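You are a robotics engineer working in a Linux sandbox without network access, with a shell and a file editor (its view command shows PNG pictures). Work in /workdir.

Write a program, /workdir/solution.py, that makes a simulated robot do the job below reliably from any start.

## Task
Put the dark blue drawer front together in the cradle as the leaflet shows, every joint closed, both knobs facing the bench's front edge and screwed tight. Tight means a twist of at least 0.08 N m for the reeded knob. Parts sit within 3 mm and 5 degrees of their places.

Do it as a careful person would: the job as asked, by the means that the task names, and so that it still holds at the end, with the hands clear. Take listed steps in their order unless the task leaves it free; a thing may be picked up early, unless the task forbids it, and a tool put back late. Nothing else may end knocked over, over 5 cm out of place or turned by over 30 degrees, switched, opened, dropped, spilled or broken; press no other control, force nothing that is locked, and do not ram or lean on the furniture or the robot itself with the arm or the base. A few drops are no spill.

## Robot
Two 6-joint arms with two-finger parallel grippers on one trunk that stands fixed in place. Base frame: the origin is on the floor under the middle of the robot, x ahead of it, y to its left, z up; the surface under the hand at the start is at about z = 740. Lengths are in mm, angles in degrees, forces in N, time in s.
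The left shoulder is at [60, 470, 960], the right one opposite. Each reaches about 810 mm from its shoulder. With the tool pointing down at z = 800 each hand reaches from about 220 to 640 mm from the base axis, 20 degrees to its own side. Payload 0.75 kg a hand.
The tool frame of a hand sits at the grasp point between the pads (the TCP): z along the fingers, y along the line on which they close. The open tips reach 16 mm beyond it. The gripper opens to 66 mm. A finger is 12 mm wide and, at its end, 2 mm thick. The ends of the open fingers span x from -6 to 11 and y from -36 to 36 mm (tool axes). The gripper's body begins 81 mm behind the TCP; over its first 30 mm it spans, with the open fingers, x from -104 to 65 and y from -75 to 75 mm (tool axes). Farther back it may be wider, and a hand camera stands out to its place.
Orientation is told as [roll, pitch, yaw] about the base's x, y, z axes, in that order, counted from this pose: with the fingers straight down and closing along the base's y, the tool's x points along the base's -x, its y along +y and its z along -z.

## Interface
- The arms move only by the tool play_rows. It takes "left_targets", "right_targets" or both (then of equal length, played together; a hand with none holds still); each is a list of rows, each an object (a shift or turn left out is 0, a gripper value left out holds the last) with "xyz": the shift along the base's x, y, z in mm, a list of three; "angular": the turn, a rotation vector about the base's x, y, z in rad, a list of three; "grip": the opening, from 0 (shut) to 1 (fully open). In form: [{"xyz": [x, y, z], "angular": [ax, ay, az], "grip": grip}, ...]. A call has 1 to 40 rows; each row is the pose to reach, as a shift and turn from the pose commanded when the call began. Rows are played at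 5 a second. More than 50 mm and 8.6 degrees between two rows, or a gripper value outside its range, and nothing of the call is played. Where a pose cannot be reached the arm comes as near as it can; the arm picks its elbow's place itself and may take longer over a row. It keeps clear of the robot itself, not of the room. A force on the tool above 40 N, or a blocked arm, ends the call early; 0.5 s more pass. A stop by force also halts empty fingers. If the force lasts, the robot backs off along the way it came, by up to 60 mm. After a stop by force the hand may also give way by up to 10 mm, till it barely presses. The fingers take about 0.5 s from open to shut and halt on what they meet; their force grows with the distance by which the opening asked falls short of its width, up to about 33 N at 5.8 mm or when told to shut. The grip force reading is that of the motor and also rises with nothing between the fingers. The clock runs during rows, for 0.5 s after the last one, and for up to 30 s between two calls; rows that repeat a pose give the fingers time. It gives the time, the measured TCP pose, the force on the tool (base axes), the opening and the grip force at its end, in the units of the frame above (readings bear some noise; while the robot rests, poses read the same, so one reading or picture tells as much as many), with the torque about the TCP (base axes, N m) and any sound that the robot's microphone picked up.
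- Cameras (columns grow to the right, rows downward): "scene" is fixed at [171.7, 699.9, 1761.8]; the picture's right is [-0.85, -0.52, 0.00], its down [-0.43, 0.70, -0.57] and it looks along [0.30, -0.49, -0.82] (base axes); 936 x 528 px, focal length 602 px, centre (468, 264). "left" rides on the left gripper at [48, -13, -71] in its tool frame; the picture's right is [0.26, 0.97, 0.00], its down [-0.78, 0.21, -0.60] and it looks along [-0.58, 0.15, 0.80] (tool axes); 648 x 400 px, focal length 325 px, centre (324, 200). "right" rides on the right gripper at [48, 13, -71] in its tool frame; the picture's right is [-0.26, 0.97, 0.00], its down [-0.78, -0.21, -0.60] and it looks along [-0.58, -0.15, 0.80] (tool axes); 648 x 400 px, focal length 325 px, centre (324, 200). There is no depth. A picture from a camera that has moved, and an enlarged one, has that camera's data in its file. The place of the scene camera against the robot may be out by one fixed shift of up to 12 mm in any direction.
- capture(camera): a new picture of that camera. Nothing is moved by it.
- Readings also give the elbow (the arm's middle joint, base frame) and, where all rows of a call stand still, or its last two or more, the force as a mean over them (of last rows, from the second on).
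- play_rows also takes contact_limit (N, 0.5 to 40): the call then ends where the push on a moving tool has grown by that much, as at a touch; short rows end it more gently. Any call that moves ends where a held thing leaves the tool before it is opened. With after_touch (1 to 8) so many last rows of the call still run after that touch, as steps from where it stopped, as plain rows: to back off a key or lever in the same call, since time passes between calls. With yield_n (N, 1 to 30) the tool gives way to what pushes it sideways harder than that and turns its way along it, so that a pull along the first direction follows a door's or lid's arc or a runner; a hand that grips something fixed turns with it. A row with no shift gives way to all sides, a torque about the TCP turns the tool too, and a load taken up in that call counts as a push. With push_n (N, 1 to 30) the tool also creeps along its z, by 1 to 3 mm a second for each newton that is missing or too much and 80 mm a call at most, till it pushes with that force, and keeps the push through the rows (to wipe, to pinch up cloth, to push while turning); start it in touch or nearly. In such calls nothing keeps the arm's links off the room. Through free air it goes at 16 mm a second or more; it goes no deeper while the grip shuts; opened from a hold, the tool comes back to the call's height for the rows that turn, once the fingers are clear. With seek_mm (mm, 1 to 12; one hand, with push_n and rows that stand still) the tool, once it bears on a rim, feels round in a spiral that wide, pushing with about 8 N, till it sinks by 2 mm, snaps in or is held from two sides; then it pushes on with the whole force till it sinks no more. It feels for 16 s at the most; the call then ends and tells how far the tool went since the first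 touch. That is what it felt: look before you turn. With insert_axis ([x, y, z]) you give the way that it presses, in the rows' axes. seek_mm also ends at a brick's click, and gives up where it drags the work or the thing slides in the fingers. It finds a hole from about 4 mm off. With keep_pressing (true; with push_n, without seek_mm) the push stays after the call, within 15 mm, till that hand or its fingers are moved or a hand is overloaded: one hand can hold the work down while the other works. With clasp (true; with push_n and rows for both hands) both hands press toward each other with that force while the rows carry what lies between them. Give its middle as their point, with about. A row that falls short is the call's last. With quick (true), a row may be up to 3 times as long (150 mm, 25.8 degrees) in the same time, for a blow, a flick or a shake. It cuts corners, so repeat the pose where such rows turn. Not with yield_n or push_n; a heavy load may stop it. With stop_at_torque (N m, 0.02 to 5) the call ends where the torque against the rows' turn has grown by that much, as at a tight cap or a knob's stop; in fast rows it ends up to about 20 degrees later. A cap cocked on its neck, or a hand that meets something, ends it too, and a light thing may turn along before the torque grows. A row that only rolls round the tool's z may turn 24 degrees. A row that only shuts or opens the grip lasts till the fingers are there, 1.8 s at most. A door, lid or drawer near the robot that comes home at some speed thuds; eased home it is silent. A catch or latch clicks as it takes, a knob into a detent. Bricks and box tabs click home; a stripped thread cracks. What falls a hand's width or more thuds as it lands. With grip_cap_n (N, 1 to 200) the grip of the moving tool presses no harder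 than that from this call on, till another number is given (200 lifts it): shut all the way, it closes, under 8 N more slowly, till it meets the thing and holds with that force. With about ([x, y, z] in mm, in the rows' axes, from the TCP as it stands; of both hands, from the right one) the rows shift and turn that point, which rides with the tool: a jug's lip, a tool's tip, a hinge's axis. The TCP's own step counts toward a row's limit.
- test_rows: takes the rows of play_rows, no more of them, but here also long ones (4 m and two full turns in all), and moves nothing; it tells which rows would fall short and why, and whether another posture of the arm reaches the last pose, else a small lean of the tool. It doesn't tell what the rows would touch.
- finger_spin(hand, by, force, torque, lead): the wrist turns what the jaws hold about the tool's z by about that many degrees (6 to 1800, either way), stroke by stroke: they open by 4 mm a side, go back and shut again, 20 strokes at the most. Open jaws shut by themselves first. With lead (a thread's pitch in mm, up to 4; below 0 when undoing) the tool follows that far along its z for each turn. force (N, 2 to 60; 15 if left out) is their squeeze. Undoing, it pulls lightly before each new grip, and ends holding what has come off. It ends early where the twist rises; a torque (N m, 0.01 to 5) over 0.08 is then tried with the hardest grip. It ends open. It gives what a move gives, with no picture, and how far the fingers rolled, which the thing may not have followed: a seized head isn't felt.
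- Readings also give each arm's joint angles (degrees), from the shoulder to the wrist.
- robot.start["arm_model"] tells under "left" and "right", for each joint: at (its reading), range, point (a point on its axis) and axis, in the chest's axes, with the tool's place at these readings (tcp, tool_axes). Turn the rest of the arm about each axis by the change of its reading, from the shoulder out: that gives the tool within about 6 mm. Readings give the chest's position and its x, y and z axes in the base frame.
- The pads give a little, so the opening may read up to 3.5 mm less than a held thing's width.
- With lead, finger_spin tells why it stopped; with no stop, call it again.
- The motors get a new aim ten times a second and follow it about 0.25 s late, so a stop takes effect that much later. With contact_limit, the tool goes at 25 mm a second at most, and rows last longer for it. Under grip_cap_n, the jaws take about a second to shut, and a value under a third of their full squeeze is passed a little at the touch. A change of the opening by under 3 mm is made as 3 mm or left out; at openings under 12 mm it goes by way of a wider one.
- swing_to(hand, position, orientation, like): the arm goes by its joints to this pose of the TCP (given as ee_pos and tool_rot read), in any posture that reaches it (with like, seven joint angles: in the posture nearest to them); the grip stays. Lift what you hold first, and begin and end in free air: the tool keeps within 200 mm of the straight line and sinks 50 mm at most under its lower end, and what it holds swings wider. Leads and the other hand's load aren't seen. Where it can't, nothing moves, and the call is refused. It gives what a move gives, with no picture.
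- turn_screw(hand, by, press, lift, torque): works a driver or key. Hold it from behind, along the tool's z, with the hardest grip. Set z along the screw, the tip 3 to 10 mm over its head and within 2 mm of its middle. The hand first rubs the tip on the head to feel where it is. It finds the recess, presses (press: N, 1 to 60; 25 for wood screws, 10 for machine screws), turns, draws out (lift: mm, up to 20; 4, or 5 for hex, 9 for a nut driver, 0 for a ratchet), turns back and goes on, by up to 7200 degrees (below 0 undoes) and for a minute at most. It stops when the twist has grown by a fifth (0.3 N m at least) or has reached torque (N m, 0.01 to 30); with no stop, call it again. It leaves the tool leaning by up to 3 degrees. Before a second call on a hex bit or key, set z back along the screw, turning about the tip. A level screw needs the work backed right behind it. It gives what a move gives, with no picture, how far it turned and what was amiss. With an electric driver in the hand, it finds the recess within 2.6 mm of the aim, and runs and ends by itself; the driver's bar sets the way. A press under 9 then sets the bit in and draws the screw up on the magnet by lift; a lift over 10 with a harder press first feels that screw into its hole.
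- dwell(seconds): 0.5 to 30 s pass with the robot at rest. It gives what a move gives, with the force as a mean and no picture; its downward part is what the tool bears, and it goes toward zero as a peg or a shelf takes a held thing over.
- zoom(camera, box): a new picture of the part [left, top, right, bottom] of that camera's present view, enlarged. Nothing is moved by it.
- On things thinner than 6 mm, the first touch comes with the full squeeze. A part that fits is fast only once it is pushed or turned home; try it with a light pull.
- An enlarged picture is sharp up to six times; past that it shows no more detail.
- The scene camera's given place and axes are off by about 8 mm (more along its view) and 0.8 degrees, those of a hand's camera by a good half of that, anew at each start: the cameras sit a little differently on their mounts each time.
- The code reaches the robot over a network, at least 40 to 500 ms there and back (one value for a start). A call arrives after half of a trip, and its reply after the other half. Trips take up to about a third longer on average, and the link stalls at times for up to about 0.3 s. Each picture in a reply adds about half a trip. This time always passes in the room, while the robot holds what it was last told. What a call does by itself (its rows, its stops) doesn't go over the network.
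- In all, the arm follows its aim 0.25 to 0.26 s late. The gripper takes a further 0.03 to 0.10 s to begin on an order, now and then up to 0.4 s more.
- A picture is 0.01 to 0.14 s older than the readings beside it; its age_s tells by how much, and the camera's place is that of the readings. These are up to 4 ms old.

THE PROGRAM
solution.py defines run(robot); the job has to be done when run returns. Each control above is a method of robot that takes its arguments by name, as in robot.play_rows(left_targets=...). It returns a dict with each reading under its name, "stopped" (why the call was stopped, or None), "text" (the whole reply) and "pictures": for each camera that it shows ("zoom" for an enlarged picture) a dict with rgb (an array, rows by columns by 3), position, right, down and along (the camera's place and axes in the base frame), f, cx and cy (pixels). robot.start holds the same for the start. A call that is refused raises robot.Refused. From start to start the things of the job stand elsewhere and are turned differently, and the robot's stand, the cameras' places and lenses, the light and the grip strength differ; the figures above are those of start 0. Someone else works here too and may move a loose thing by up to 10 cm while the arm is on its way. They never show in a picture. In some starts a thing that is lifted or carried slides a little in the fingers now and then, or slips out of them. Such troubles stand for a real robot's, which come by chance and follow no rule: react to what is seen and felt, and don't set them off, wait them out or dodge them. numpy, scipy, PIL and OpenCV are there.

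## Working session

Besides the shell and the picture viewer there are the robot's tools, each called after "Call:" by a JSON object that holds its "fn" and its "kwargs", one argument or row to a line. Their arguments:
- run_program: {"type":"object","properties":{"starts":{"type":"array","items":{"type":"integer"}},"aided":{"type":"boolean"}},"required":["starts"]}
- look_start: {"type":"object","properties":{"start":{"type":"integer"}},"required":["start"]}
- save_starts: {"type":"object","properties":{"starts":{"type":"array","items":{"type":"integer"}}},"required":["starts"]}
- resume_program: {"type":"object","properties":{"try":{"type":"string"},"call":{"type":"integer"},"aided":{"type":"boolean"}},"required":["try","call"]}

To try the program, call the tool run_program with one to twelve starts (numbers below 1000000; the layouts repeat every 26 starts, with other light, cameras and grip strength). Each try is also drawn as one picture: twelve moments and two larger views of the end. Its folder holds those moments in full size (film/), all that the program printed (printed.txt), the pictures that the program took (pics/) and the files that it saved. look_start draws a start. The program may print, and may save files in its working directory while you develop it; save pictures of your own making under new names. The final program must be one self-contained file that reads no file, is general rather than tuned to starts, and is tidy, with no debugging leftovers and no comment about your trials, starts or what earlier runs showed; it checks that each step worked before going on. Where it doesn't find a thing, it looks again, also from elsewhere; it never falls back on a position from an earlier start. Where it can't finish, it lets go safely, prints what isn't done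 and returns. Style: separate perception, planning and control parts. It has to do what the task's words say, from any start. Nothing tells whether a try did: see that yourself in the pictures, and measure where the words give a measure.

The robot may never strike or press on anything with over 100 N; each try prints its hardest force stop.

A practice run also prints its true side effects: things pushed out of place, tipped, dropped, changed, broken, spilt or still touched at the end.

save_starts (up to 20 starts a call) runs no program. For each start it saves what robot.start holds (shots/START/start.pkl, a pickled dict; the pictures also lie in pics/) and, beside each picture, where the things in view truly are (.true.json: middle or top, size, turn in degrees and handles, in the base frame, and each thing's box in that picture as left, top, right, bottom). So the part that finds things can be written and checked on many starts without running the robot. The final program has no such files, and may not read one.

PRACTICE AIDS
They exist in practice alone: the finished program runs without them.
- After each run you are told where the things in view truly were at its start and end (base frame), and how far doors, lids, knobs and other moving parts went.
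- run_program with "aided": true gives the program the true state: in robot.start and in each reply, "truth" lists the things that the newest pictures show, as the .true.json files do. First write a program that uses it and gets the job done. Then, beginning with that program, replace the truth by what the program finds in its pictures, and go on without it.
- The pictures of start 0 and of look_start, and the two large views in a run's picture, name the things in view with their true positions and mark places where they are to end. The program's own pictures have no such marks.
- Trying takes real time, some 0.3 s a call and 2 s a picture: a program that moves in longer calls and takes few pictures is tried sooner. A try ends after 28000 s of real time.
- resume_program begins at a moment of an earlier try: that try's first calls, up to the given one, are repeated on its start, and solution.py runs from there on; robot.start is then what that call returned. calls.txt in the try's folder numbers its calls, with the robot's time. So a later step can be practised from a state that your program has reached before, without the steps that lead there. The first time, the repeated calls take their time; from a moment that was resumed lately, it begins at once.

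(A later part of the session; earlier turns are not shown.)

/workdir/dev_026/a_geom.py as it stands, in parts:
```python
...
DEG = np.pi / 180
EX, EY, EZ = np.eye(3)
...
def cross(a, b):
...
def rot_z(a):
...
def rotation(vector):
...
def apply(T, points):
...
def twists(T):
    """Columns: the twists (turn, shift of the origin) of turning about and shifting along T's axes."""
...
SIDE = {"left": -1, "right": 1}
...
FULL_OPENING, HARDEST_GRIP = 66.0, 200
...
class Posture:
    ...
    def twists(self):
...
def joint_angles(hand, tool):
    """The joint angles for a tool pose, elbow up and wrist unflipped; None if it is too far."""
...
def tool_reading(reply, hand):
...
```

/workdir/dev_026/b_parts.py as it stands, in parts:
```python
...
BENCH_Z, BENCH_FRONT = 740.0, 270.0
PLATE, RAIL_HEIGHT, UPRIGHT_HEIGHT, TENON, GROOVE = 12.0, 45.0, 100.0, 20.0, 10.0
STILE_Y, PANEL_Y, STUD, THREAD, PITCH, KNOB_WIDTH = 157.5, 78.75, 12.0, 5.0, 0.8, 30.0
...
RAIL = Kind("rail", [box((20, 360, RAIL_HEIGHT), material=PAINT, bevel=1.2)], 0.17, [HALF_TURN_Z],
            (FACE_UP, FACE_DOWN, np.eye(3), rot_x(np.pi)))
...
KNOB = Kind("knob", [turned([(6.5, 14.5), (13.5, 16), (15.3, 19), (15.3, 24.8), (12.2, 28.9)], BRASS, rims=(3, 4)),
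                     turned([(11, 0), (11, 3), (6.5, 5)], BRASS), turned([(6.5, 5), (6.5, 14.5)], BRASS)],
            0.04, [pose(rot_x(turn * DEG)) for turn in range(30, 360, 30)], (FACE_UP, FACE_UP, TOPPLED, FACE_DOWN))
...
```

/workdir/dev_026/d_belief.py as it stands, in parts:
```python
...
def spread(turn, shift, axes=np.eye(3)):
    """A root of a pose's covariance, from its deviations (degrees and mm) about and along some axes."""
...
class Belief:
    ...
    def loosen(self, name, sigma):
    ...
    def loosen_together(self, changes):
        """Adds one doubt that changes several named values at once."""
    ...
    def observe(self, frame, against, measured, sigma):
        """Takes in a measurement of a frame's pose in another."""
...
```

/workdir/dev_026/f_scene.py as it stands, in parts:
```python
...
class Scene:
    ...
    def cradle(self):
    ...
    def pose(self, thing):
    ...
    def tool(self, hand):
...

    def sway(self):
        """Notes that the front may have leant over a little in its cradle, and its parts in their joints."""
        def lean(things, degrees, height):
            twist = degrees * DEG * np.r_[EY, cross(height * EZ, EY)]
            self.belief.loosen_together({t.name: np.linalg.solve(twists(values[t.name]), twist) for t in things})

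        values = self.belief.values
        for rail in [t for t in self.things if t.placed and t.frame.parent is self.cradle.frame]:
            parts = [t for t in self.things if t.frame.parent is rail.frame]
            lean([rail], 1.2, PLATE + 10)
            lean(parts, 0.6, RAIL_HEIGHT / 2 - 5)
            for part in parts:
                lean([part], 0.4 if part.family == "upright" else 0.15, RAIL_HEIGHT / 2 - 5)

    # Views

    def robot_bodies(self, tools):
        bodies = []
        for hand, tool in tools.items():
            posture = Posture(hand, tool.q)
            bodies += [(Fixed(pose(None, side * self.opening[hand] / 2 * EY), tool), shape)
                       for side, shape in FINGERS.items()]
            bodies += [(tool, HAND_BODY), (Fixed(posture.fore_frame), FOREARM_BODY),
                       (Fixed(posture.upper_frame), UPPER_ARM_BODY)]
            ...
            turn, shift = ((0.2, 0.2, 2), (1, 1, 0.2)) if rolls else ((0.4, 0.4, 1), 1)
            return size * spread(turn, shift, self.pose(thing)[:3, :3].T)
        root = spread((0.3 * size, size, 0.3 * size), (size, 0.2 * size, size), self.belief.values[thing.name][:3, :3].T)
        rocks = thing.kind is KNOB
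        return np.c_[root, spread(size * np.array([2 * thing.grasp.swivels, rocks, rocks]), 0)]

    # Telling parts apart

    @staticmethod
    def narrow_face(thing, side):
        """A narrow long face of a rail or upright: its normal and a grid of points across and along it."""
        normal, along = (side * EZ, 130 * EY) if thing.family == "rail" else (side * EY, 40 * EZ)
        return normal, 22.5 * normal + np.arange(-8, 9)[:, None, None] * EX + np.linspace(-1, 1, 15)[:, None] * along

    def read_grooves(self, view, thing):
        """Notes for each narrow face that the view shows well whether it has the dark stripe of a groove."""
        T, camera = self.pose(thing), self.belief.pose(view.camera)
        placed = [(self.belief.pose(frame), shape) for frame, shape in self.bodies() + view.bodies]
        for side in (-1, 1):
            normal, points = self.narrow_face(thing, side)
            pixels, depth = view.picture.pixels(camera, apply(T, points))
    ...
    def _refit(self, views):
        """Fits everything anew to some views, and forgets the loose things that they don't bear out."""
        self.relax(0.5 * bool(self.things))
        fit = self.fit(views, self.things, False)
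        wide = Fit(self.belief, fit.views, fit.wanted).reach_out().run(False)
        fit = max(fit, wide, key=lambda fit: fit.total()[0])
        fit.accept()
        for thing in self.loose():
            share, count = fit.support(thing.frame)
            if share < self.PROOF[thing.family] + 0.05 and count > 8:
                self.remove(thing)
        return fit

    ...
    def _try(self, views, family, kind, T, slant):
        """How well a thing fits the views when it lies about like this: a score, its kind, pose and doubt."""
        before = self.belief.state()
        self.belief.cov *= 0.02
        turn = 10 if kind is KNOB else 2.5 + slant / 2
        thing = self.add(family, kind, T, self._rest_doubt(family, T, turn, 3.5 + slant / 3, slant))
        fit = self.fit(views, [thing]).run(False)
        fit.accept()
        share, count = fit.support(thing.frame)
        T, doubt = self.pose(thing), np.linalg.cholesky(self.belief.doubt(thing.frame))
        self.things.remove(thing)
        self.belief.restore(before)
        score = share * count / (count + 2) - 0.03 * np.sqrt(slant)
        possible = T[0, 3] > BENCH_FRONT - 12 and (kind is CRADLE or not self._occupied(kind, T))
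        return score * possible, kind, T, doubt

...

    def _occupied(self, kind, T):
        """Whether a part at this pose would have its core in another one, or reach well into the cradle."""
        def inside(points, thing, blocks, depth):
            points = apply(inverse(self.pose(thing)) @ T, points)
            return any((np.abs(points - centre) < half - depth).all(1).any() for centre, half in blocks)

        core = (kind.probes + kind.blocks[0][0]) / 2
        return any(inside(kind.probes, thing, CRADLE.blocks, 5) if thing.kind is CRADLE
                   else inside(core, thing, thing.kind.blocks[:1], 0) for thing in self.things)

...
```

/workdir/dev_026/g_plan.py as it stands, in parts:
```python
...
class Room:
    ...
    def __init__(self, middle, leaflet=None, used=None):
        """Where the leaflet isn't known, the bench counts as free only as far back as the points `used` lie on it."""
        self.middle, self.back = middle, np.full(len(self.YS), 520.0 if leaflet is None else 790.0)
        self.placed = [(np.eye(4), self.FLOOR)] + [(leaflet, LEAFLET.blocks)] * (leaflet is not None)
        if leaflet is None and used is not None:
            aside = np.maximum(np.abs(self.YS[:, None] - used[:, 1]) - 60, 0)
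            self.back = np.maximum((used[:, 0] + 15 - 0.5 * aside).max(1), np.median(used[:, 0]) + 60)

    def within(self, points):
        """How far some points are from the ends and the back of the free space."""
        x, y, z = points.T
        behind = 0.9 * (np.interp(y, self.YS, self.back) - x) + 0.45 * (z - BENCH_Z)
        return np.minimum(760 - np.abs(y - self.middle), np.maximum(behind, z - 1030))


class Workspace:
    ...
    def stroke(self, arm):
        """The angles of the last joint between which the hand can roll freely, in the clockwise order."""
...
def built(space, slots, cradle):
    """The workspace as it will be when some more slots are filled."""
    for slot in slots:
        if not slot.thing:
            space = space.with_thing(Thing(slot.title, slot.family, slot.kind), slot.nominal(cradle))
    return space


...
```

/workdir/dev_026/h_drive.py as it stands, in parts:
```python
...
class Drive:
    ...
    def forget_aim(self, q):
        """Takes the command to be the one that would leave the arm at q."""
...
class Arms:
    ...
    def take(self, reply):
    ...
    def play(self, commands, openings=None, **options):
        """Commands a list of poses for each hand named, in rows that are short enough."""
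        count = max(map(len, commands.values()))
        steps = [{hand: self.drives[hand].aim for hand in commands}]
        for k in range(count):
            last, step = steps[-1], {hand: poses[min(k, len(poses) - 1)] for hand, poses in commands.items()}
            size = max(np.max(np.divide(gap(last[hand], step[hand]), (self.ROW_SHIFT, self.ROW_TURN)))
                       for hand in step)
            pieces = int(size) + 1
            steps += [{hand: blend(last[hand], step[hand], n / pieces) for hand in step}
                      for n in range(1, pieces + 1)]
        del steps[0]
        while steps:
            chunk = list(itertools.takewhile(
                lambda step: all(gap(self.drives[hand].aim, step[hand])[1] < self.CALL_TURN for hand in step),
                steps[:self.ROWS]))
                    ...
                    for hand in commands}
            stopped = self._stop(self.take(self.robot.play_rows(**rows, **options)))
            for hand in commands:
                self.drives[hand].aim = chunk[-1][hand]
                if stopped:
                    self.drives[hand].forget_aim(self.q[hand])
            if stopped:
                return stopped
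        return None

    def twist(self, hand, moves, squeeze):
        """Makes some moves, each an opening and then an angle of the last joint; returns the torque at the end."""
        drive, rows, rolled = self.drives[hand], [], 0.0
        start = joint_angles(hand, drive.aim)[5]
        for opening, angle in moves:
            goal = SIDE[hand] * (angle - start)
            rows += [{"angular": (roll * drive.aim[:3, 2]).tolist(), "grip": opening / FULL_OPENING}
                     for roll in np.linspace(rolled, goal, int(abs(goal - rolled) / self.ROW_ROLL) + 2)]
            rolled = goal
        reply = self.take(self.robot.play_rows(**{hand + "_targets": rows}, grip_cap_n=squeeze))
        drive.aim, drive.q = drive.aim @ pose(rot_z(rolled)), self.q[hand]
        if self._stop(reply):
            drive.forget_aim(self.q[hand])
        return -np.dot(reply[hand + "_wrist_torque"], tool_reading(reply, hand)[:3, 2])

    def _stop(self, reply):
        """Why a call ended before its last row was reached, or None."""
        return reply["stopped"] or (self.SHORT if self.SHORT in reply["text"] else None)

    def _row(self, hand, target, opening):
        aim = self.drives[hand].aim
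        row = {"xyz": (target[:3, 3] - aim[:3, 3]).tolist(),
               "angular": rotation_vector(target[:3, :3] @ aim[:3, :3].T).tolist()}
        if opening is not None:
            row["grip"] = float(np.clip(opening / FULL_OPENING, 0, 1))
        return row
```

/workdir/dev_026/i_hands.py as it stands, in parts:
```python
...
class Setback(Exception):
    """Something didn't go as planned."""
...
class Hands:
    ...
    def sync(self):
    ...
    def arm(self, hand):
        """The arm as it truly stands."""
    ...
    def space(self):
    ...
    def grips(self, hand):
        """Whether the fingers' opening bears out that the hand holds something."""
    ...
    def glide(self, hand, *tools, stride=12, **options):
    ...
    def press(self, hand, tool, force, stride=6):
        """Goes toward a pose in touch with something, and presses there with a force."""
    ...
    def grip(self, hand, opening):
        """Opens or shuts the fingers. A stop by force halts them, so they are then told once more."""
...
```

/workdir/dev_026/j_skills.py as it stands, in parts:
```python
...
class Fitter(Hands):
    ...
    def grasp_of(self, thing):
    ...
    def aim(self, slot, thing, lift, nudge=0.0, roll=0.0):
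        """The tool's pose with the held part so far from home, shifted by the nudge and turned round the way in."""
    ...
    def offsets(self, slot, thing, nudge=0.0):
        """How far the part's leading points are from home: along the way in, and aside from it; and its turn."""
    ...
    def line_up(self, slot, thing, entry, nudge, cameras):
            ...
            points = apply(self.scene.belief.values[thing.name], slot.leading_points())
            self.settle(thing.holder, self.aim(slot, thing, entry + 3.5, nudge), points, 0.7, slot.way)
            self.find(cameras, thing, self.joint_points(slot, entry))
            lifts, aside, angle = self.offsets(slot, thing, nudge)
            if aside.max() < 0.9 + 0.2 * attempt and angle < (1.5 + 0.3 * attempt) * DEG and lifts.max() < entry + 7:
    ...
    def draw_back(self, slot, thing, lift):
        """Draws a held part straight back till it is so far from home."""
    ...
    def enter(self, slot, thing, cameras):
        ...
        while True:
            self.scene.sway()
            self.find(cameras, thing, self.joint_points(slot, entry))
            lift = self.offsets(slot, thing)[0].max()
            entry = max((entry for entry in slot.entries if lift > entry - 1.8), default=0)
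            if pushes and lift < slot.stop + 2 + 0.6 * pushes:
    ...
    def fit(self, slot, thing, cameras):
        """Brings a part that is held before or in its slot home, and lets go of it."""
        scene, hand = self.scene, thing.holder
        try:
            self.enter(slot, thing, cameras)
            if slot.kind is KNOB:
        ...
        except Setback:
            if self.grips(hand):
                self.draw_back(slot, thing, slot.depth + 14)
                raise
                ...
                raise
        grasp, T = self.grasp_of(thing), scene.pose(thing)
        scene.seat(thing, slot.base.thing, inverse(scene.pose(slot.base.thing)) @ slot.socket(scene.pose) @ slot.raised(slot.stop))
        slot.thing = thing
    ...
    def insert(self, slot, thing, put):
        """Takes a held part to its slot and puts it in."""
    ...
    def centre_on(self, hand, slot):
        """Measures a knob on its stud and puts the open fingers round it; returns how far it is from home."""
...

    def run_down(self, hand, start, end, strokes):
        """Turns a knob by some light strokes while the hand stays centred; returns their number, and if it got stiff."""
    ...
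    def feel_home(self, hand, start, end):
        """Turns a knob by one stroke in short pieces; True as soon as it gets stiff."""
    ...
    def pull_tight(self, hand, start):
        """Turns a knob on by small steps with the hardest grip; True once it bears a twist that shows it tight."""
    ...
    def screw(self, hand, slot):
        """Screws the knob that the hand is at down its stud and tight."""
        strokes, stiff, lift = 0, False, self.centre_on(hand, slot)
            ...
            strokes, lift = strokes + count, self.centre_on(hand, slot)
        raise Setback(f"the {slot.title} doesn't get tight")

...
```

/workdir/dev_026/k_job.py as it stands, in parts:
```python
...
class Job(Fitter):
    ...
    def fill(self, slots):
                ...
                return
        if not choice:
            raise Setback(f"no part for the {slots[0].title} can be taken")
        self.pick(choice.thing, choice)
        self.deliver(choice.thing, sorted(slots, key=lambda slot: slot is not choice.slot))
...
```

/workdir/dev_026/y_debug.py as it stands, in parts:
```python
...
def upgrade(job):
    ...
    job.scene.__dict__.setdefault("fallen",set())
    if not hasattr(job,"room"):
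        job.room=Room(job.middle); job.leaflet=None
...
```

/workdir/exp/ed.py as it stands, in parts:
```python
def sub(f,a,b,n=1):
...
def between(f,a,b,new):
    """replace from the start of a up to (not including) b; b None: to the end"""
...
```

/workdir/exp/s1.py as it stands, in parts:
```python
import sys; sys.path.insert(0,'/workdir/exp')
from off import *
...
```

View /tmp/a.png

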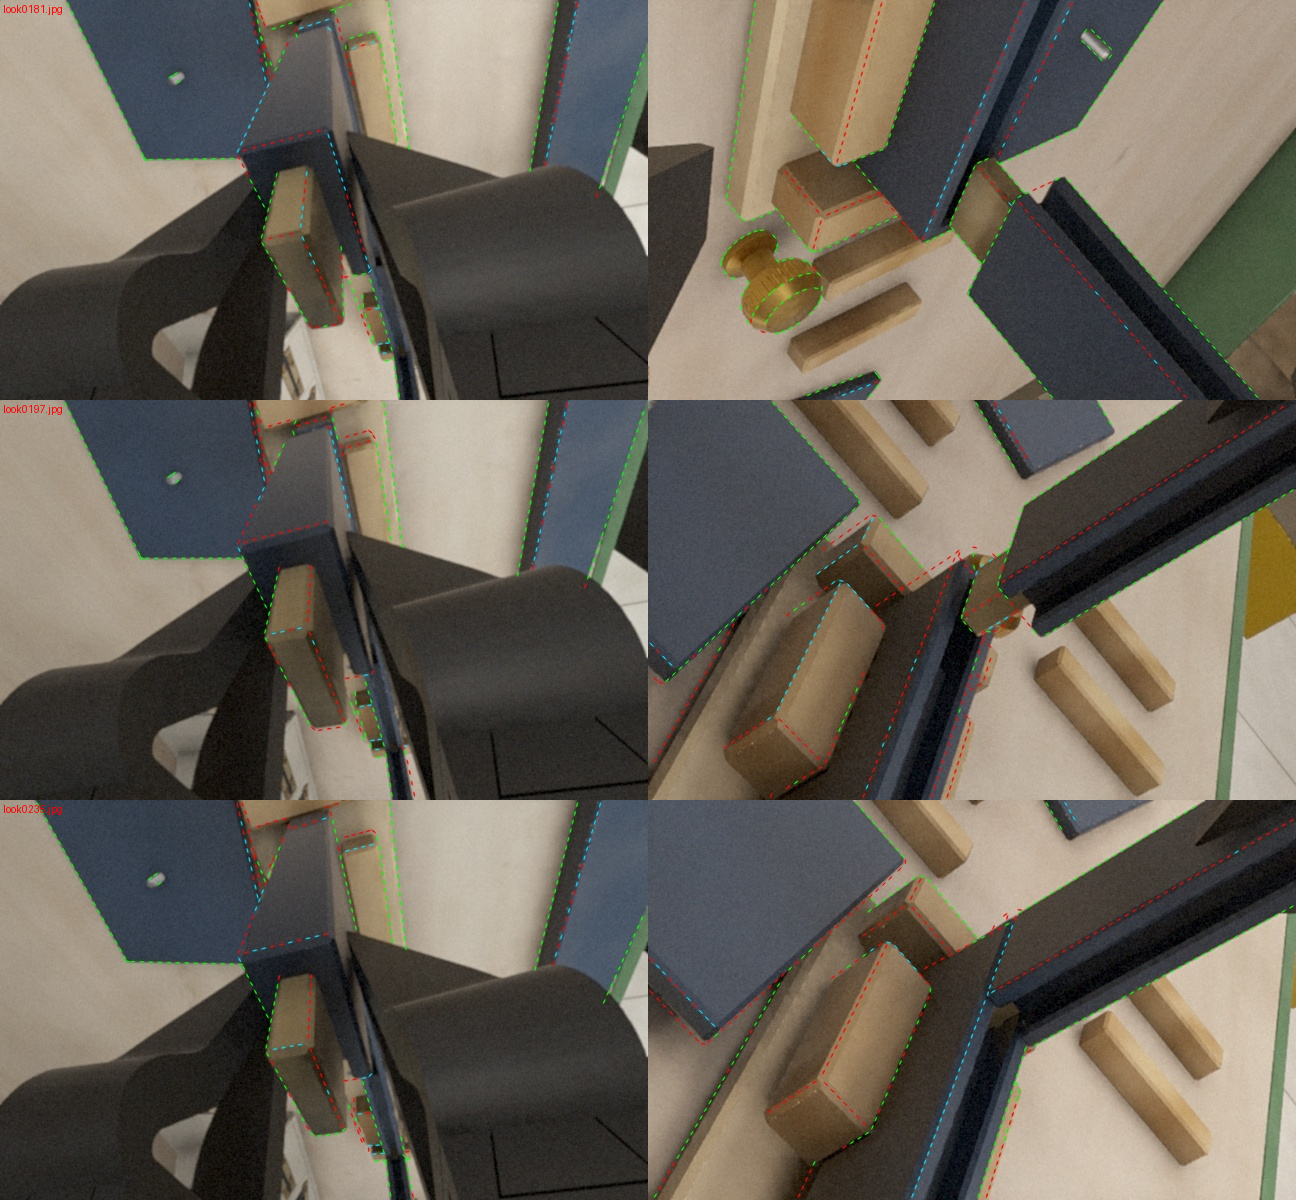

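```bash
cd /workdir && cat > /tmp/e1.py <<'E'
import sys; sys.path.insert(0,'/workdir/exp')
from ed import *
# stops reset both arms
sub('h_drive.py','''            stopped = self._stop(self.take(self.robot.play_rows(**rows, **options)))
            for hand in commands:
                self.drives[hand].aim = chunk[-1][hand]
                if stopped:
                    self.drives[hand].forget_aim(self.q[hand])
            if stopped:
                return stopped
''','''            stopped = self._call(chunk[-1], **rows, **options)
            if stopped:
                return stopped
''')
between('h_drive.py','''    def twist(self''','''    def _row(self''','''    def twist(self, hand, moves, squeeze):
        """Makes some moves, each an opening and then an angle of the last joint; returns why it was stopped, or None."""
        drive, rows, rolled = self.drives[hand], [], 0.0
        start = joint_angles(hand, drive.aim)[5]
        for opening, angle in moves:
            goal = SIDE[hand] * (angle - start)
            rows += [{"angular": (roll * drive.aim[:3, 2]).tolist(), "grip": opening / FULL_OPENING}
                     for roll in np.linspace(rolled, goal, int(abs(goal - rolled) / self.ROW_ROLL) + 2)]
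            rolled = goal
        stopped = self._call({hand: drive.aim @ pose(rot_z(rolled))}, **{hand + "_targets": rows}, grip_cap_n=squeeze)
        drive.q = self.q[hand]
        return stopped

    def torque(self, hand):
        """The twist that a hand bears about its tool's z, clockwise, in N m."""
        return -np.dot(self.reply[hand + "_wrist_torque"], tool_reading(self.reply, hand)[:3, 2])

    def _call(self, aims, **arguments):
        """Plays rows that end at the aims. A stop leaves both arms commanded to stay where they are."""
        reply = self.take(self.robot.play_rows(**arguments))
        stopped = reply["stopped"] or (self.SHORT if self.SHORT in reply["text"] else None)
        for hand, drive in self.drives.items():
            drive.aim = aims.get(hand, drive.aim)
            if reply["stopped"] or stopped and hand in aims:
                drive.forget_aim(self.q[hand])
        return stopped

''')
between('j_skills.py','''    def twist(self, hand''','''    def run_down(''','''    def twist(self, hand, moves, squeeze):
        """Rolls and grips as told, and returns the twist at the end. After a stop, the front is held down anew."""
        stopped = self.arms.twist(hand, moves, squeeze)
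        torque = self.arms.torque(hand)
        self.sync()
        if stopped and self.steadying:
            self.press(self.steadying, self.scene.tool(self.steadying), -self.STEADYING_PUSH * EZ)
        return torque

''')
between('j_skills.py','''        """Screws the knob that the hand is at down''','''        raise Setback(f"the {slot.title} doesn't get tight")''','''        """Screws the knob that the hand is at down its stud and tight. The longer it is stiff, the less its look counts."""
        strokes, stiffness, lift = 0, 0, self.centre_on(hand, slot)
        start, end = self.space().stroke(self.arm(hand))
        lead = PITCH * max(abs(end - start) / (2 * np.pi), 0.1)
        while strokes * lead < 3 * THREAD:
            if lift < (1.5 + stiffness if stiffness else 0.7) and self.pull_tight(hand, start):
                slot.fast = True
                return
            if lift > THREAD - 0.3:
                self.grip(hand, 0)
                self.glide(hand, self.scene.tool(hand) @ pose(None, min(lift - THREAD + 2, 3) * EZ), free=False)
            free = min(int((lift - 1.5) / lead), 5)
            count, stiff = self.run_down(hand, start, end, free) if free > 0 else (1, self.feel_home(hand, start, end))
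            strokes, stiffness, lift = strokes + count, stiff * (stiffness + 1), self.centre_on(hand, slot)
''')
sub('j_skills.py','''        """Brings a part that is held before or in its slot home, and lets go of it."""''','''        """Brings a part that is held before or in its slot home, and lets go of it.

        If that fails it is drawn back, but for a knob that is well on its stud and may have caught the thread.
        """''')
between('j_skills.py','''            if self.grips(hand):
                self.draw_back''','''        grasp, T = self.grasp_of(thing), scene.pose(thing)
        scene.seat''','''            inside = self.offsets(slot, thing)[0].mean() < min(slot.entries) - 4
            if self.grips(hand) and not (inside and slot.kind is KNOB):
                self.draw_back(slot, thing, slot.depth + 14)
                raise
            if not inside:
                raise
''')
sub('j_skills.py','''points, 0.7, slot.way)
''','''points, 0.7, slot.way)
            self.scene.sway()
''')
between('f_scene.py','''    def sway(self):''','''    # Views''','''    def sway(self):
        """Notes that the front may have leant over in its cradle, and its parts a little in their joints."""
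        def lean(things, degrees, height):
            twist, values = degrees * DEG * np.r_[EY, cross(height * EZ, EY)], self.belief.values
            self.belief.loosen_together({t.name: np.linalg.solve(twists(values[t.name]), twist) for t in things})

        for rail in [t for t in self.things if t.placed and t.frame.parent is self.cradle.frame]:
            parts = [t for t in self.things if t.frame.parent is rail.frame]
            rocking, play = (3.0, 0.25) if any(part.kind is RAIL for part in parts) else (1.2, 0.6)
            lean([rail], rocking, PLATE + 10)
            for group in [parts] + [[part] for part in parts]:
                lean(group, 0.6 * play, RAIL_HEIGHT / 2 - 5)
            for part in parts:
                self._flatten(part, play)

    def _flatten(self, part, play):
        """Takes a part of the front to lie in the plane of the bottom rail, but for some degrees of play."""
        T = self.belief.values[part.name]
        flat = pose(rotation(cross(T[:3, 0] * T[0, 0], EX)) @ T[:3, :3], T[:3, 3] * (0, 1, 1))
        self.belief.loosen(part.name, play * spread((0, 0.3, 0.5), (0.6, 0, 0)))
        self.belief.observe(part.frame, part.frame.parent, flat, play * spread((200, 1.5, 1.5), (2.5, 200, 200)))

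''')
sub('k_job.py','''        scene.sway()
        for slot in slots:
            scene.belief.loosen(slot.thing.name, spread(0.4, 0.6))
''','''        for slot in slots:
            scene.belief.loosen(slot.thing.name, spread(0.4, 0.6))
        scene.sway()
''')
sub('k_job.py','''        if not choice:
            raise Setback(f"no part''','''        if not choice:
            self.room.widen()
            raise Setback(f"no part''')
sub('g_plan.py','''    def within(self, points):''','''    def widen(self):
        """Gives up half of the margin that is kept from the leaflet, or from where it may be; twice at most."""
        if self.margins:
            self.margins, self.back = self.margins - 1, self.back + 10
            self.placed[1:] = [(T @ pose(None, 10 * EX), blocks) for T, blocks in self.placed[1:]]

    def within(self, points):''')
sub('g_plan.py','''        self.middle, self.back = middle, np.full(len(self.YS), 520.0 if leaflet is None else 790.0)
''','''        self.middle, self.margins = middle, 2
        self.back = np.full(len(self.YS), 520.0 if leaflet is None else 790.0)
''')
sub('f_scene.py','''            if share < self.PROOF[thing.family] + 0.05 and count > 8:''','''            if share < self.PROOF[thing.family] + 0.05 and count > 8 or not self._on_bench(thing.kind, self.pose(thing)):''')
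sub('f_scene.py','''T[0, 3] > BENCH_FRONT - 12 and (kind''','''self._on_bench(kind, T) and (kind''')
sub('f_scene.py','''    def _occupied(self''','''    @staticmethod
    def _on_bench(kind, T):
        return apply(T, kind.probes)[:, 0].mean() > BENCH_FRONT - 3

    def _occupied(self''')
sub('y_debug.py','''    if not hasattr(job,"room"):''','''    job.room.__dict__.setdefault("margins",2)
    if not hasattr(job,"room"):''')
E
python3 /tmp/e1.py; sed -n 40,60p exp/off.py; cat exp/r2.py exp/s1.py | head -60
```

```text
        f=[files[v.picture.call]]
        rgb=cv2.imread(f[0])[...,::-1]; p=Picture(dict(v.picture.info,rgb=rgb),v.picture.balance); p.rgb=rgb; p.info=v.picture.info; p.call=v.picture.call; v.picture=p
    return S,V,X
import sys; sys.path.insert(0,'/workdir/exp')
from off import *
for d in sys.argv[1:]:
    fs=sorted(glob.glob(d+'/survey*.pkl')); s=int(d.split('start')[1].split('/')[0])
    S,V,_=load(fs[0]); Scene._review=lambda *a:None; tied=S.survey(V)
    for t in S.loose('knob'): S.remove(t)
    b=S.bench_map(tied); tr=[t['centre'] for t in truth(s) if 'knob' in t['name']]
    print(d,' '.join('%s%.2f'%('*' if min(np.linalg.norm(T[:2,3]-c[:2]) for c in tr)<20 else '(%d,%d)'%tuple(T[:2,3]),sc) for sc,T in b.match(PATTERNS['knob'][0],8)),flush=True)
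    if len(sys.argv)==2: cv2.imwrite('/tmp/a.png',cv2.resize(((b.at(BENCH_Z+20)[...,:3]+1)*127).astype(np.uint8),None,fx=3,fy=3))
import sys; sys.path.insert(0,'/workdir/exp')
from off import *
S,V,_=load(sys.argv[1]); s=int(sys.argv[1].split('start')[1].split('/')[0])
old=Scene._try
def tr(self,views,family,kind,T,sl):
    t0=time.time(); r=old(self,views,family,kind,T,sl)
    if sys.argv[2] in ('v',family): print('  try',len(views),family,sl,T[:3,3].round(),T[:3,0].round(1),'->',r[2][:3,3].round(),r[2][:3,0].round(2),r[2][2,:3].round(2),'%.2f'%r[0],'%.1fs'%(time.time()-t0))
    return r
if len(sys.argv)>2: Scene._try=tr
t0=time.time(); tied=S.survey(V); print(len(tied),len(V),'%.1fs'%(time.time()-t0),compare(S,s),S.missing())
f=S.fit(tied,S.things,False); print([(t.name,'%.2f/%d'%f.support(t.frame)) for t in S.things])
sheet([draw(S,[v]) for v in V],3)
```

```bash
cd /workdir && ls && cat b.sh && wc -l dev/*.py && ls runs | tail -20
```

```text
b.sh
br.sh
dev
dev_018
dev_019
dev_020
dev_022
dev_026
exp
lg.sh
mont.py
pics
reg.sh
runs
shots
solution.py
start0
#!/bin/bash
cat "$@" > /workdir/solution.py
   264 dev/a_geom.py
   128 dev/b_parts.py
   180 dev/c_edges.py
   303 dev/d_belief.py
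   179 dev/e_search.py
   465 dev/f_scene.py
   632 dev/g_plan.py
   160 dev/h_drive.py
   252 dev/i_hands.py
   397 dev/j_skills.py
   202 dev/k_job.py
   187 dev/y_debug.py
     8 dev/z_run.py
  3357 total
022_start22
022_start23
022_start24
022_start25
023_start0
024_start0
025_start0
026_start32
026_start33
026_start35
026_start36
026_start37
026_start39
026_start41
026_start43
026_start48
026_start49
026_start50
026_start51
027_start0
```

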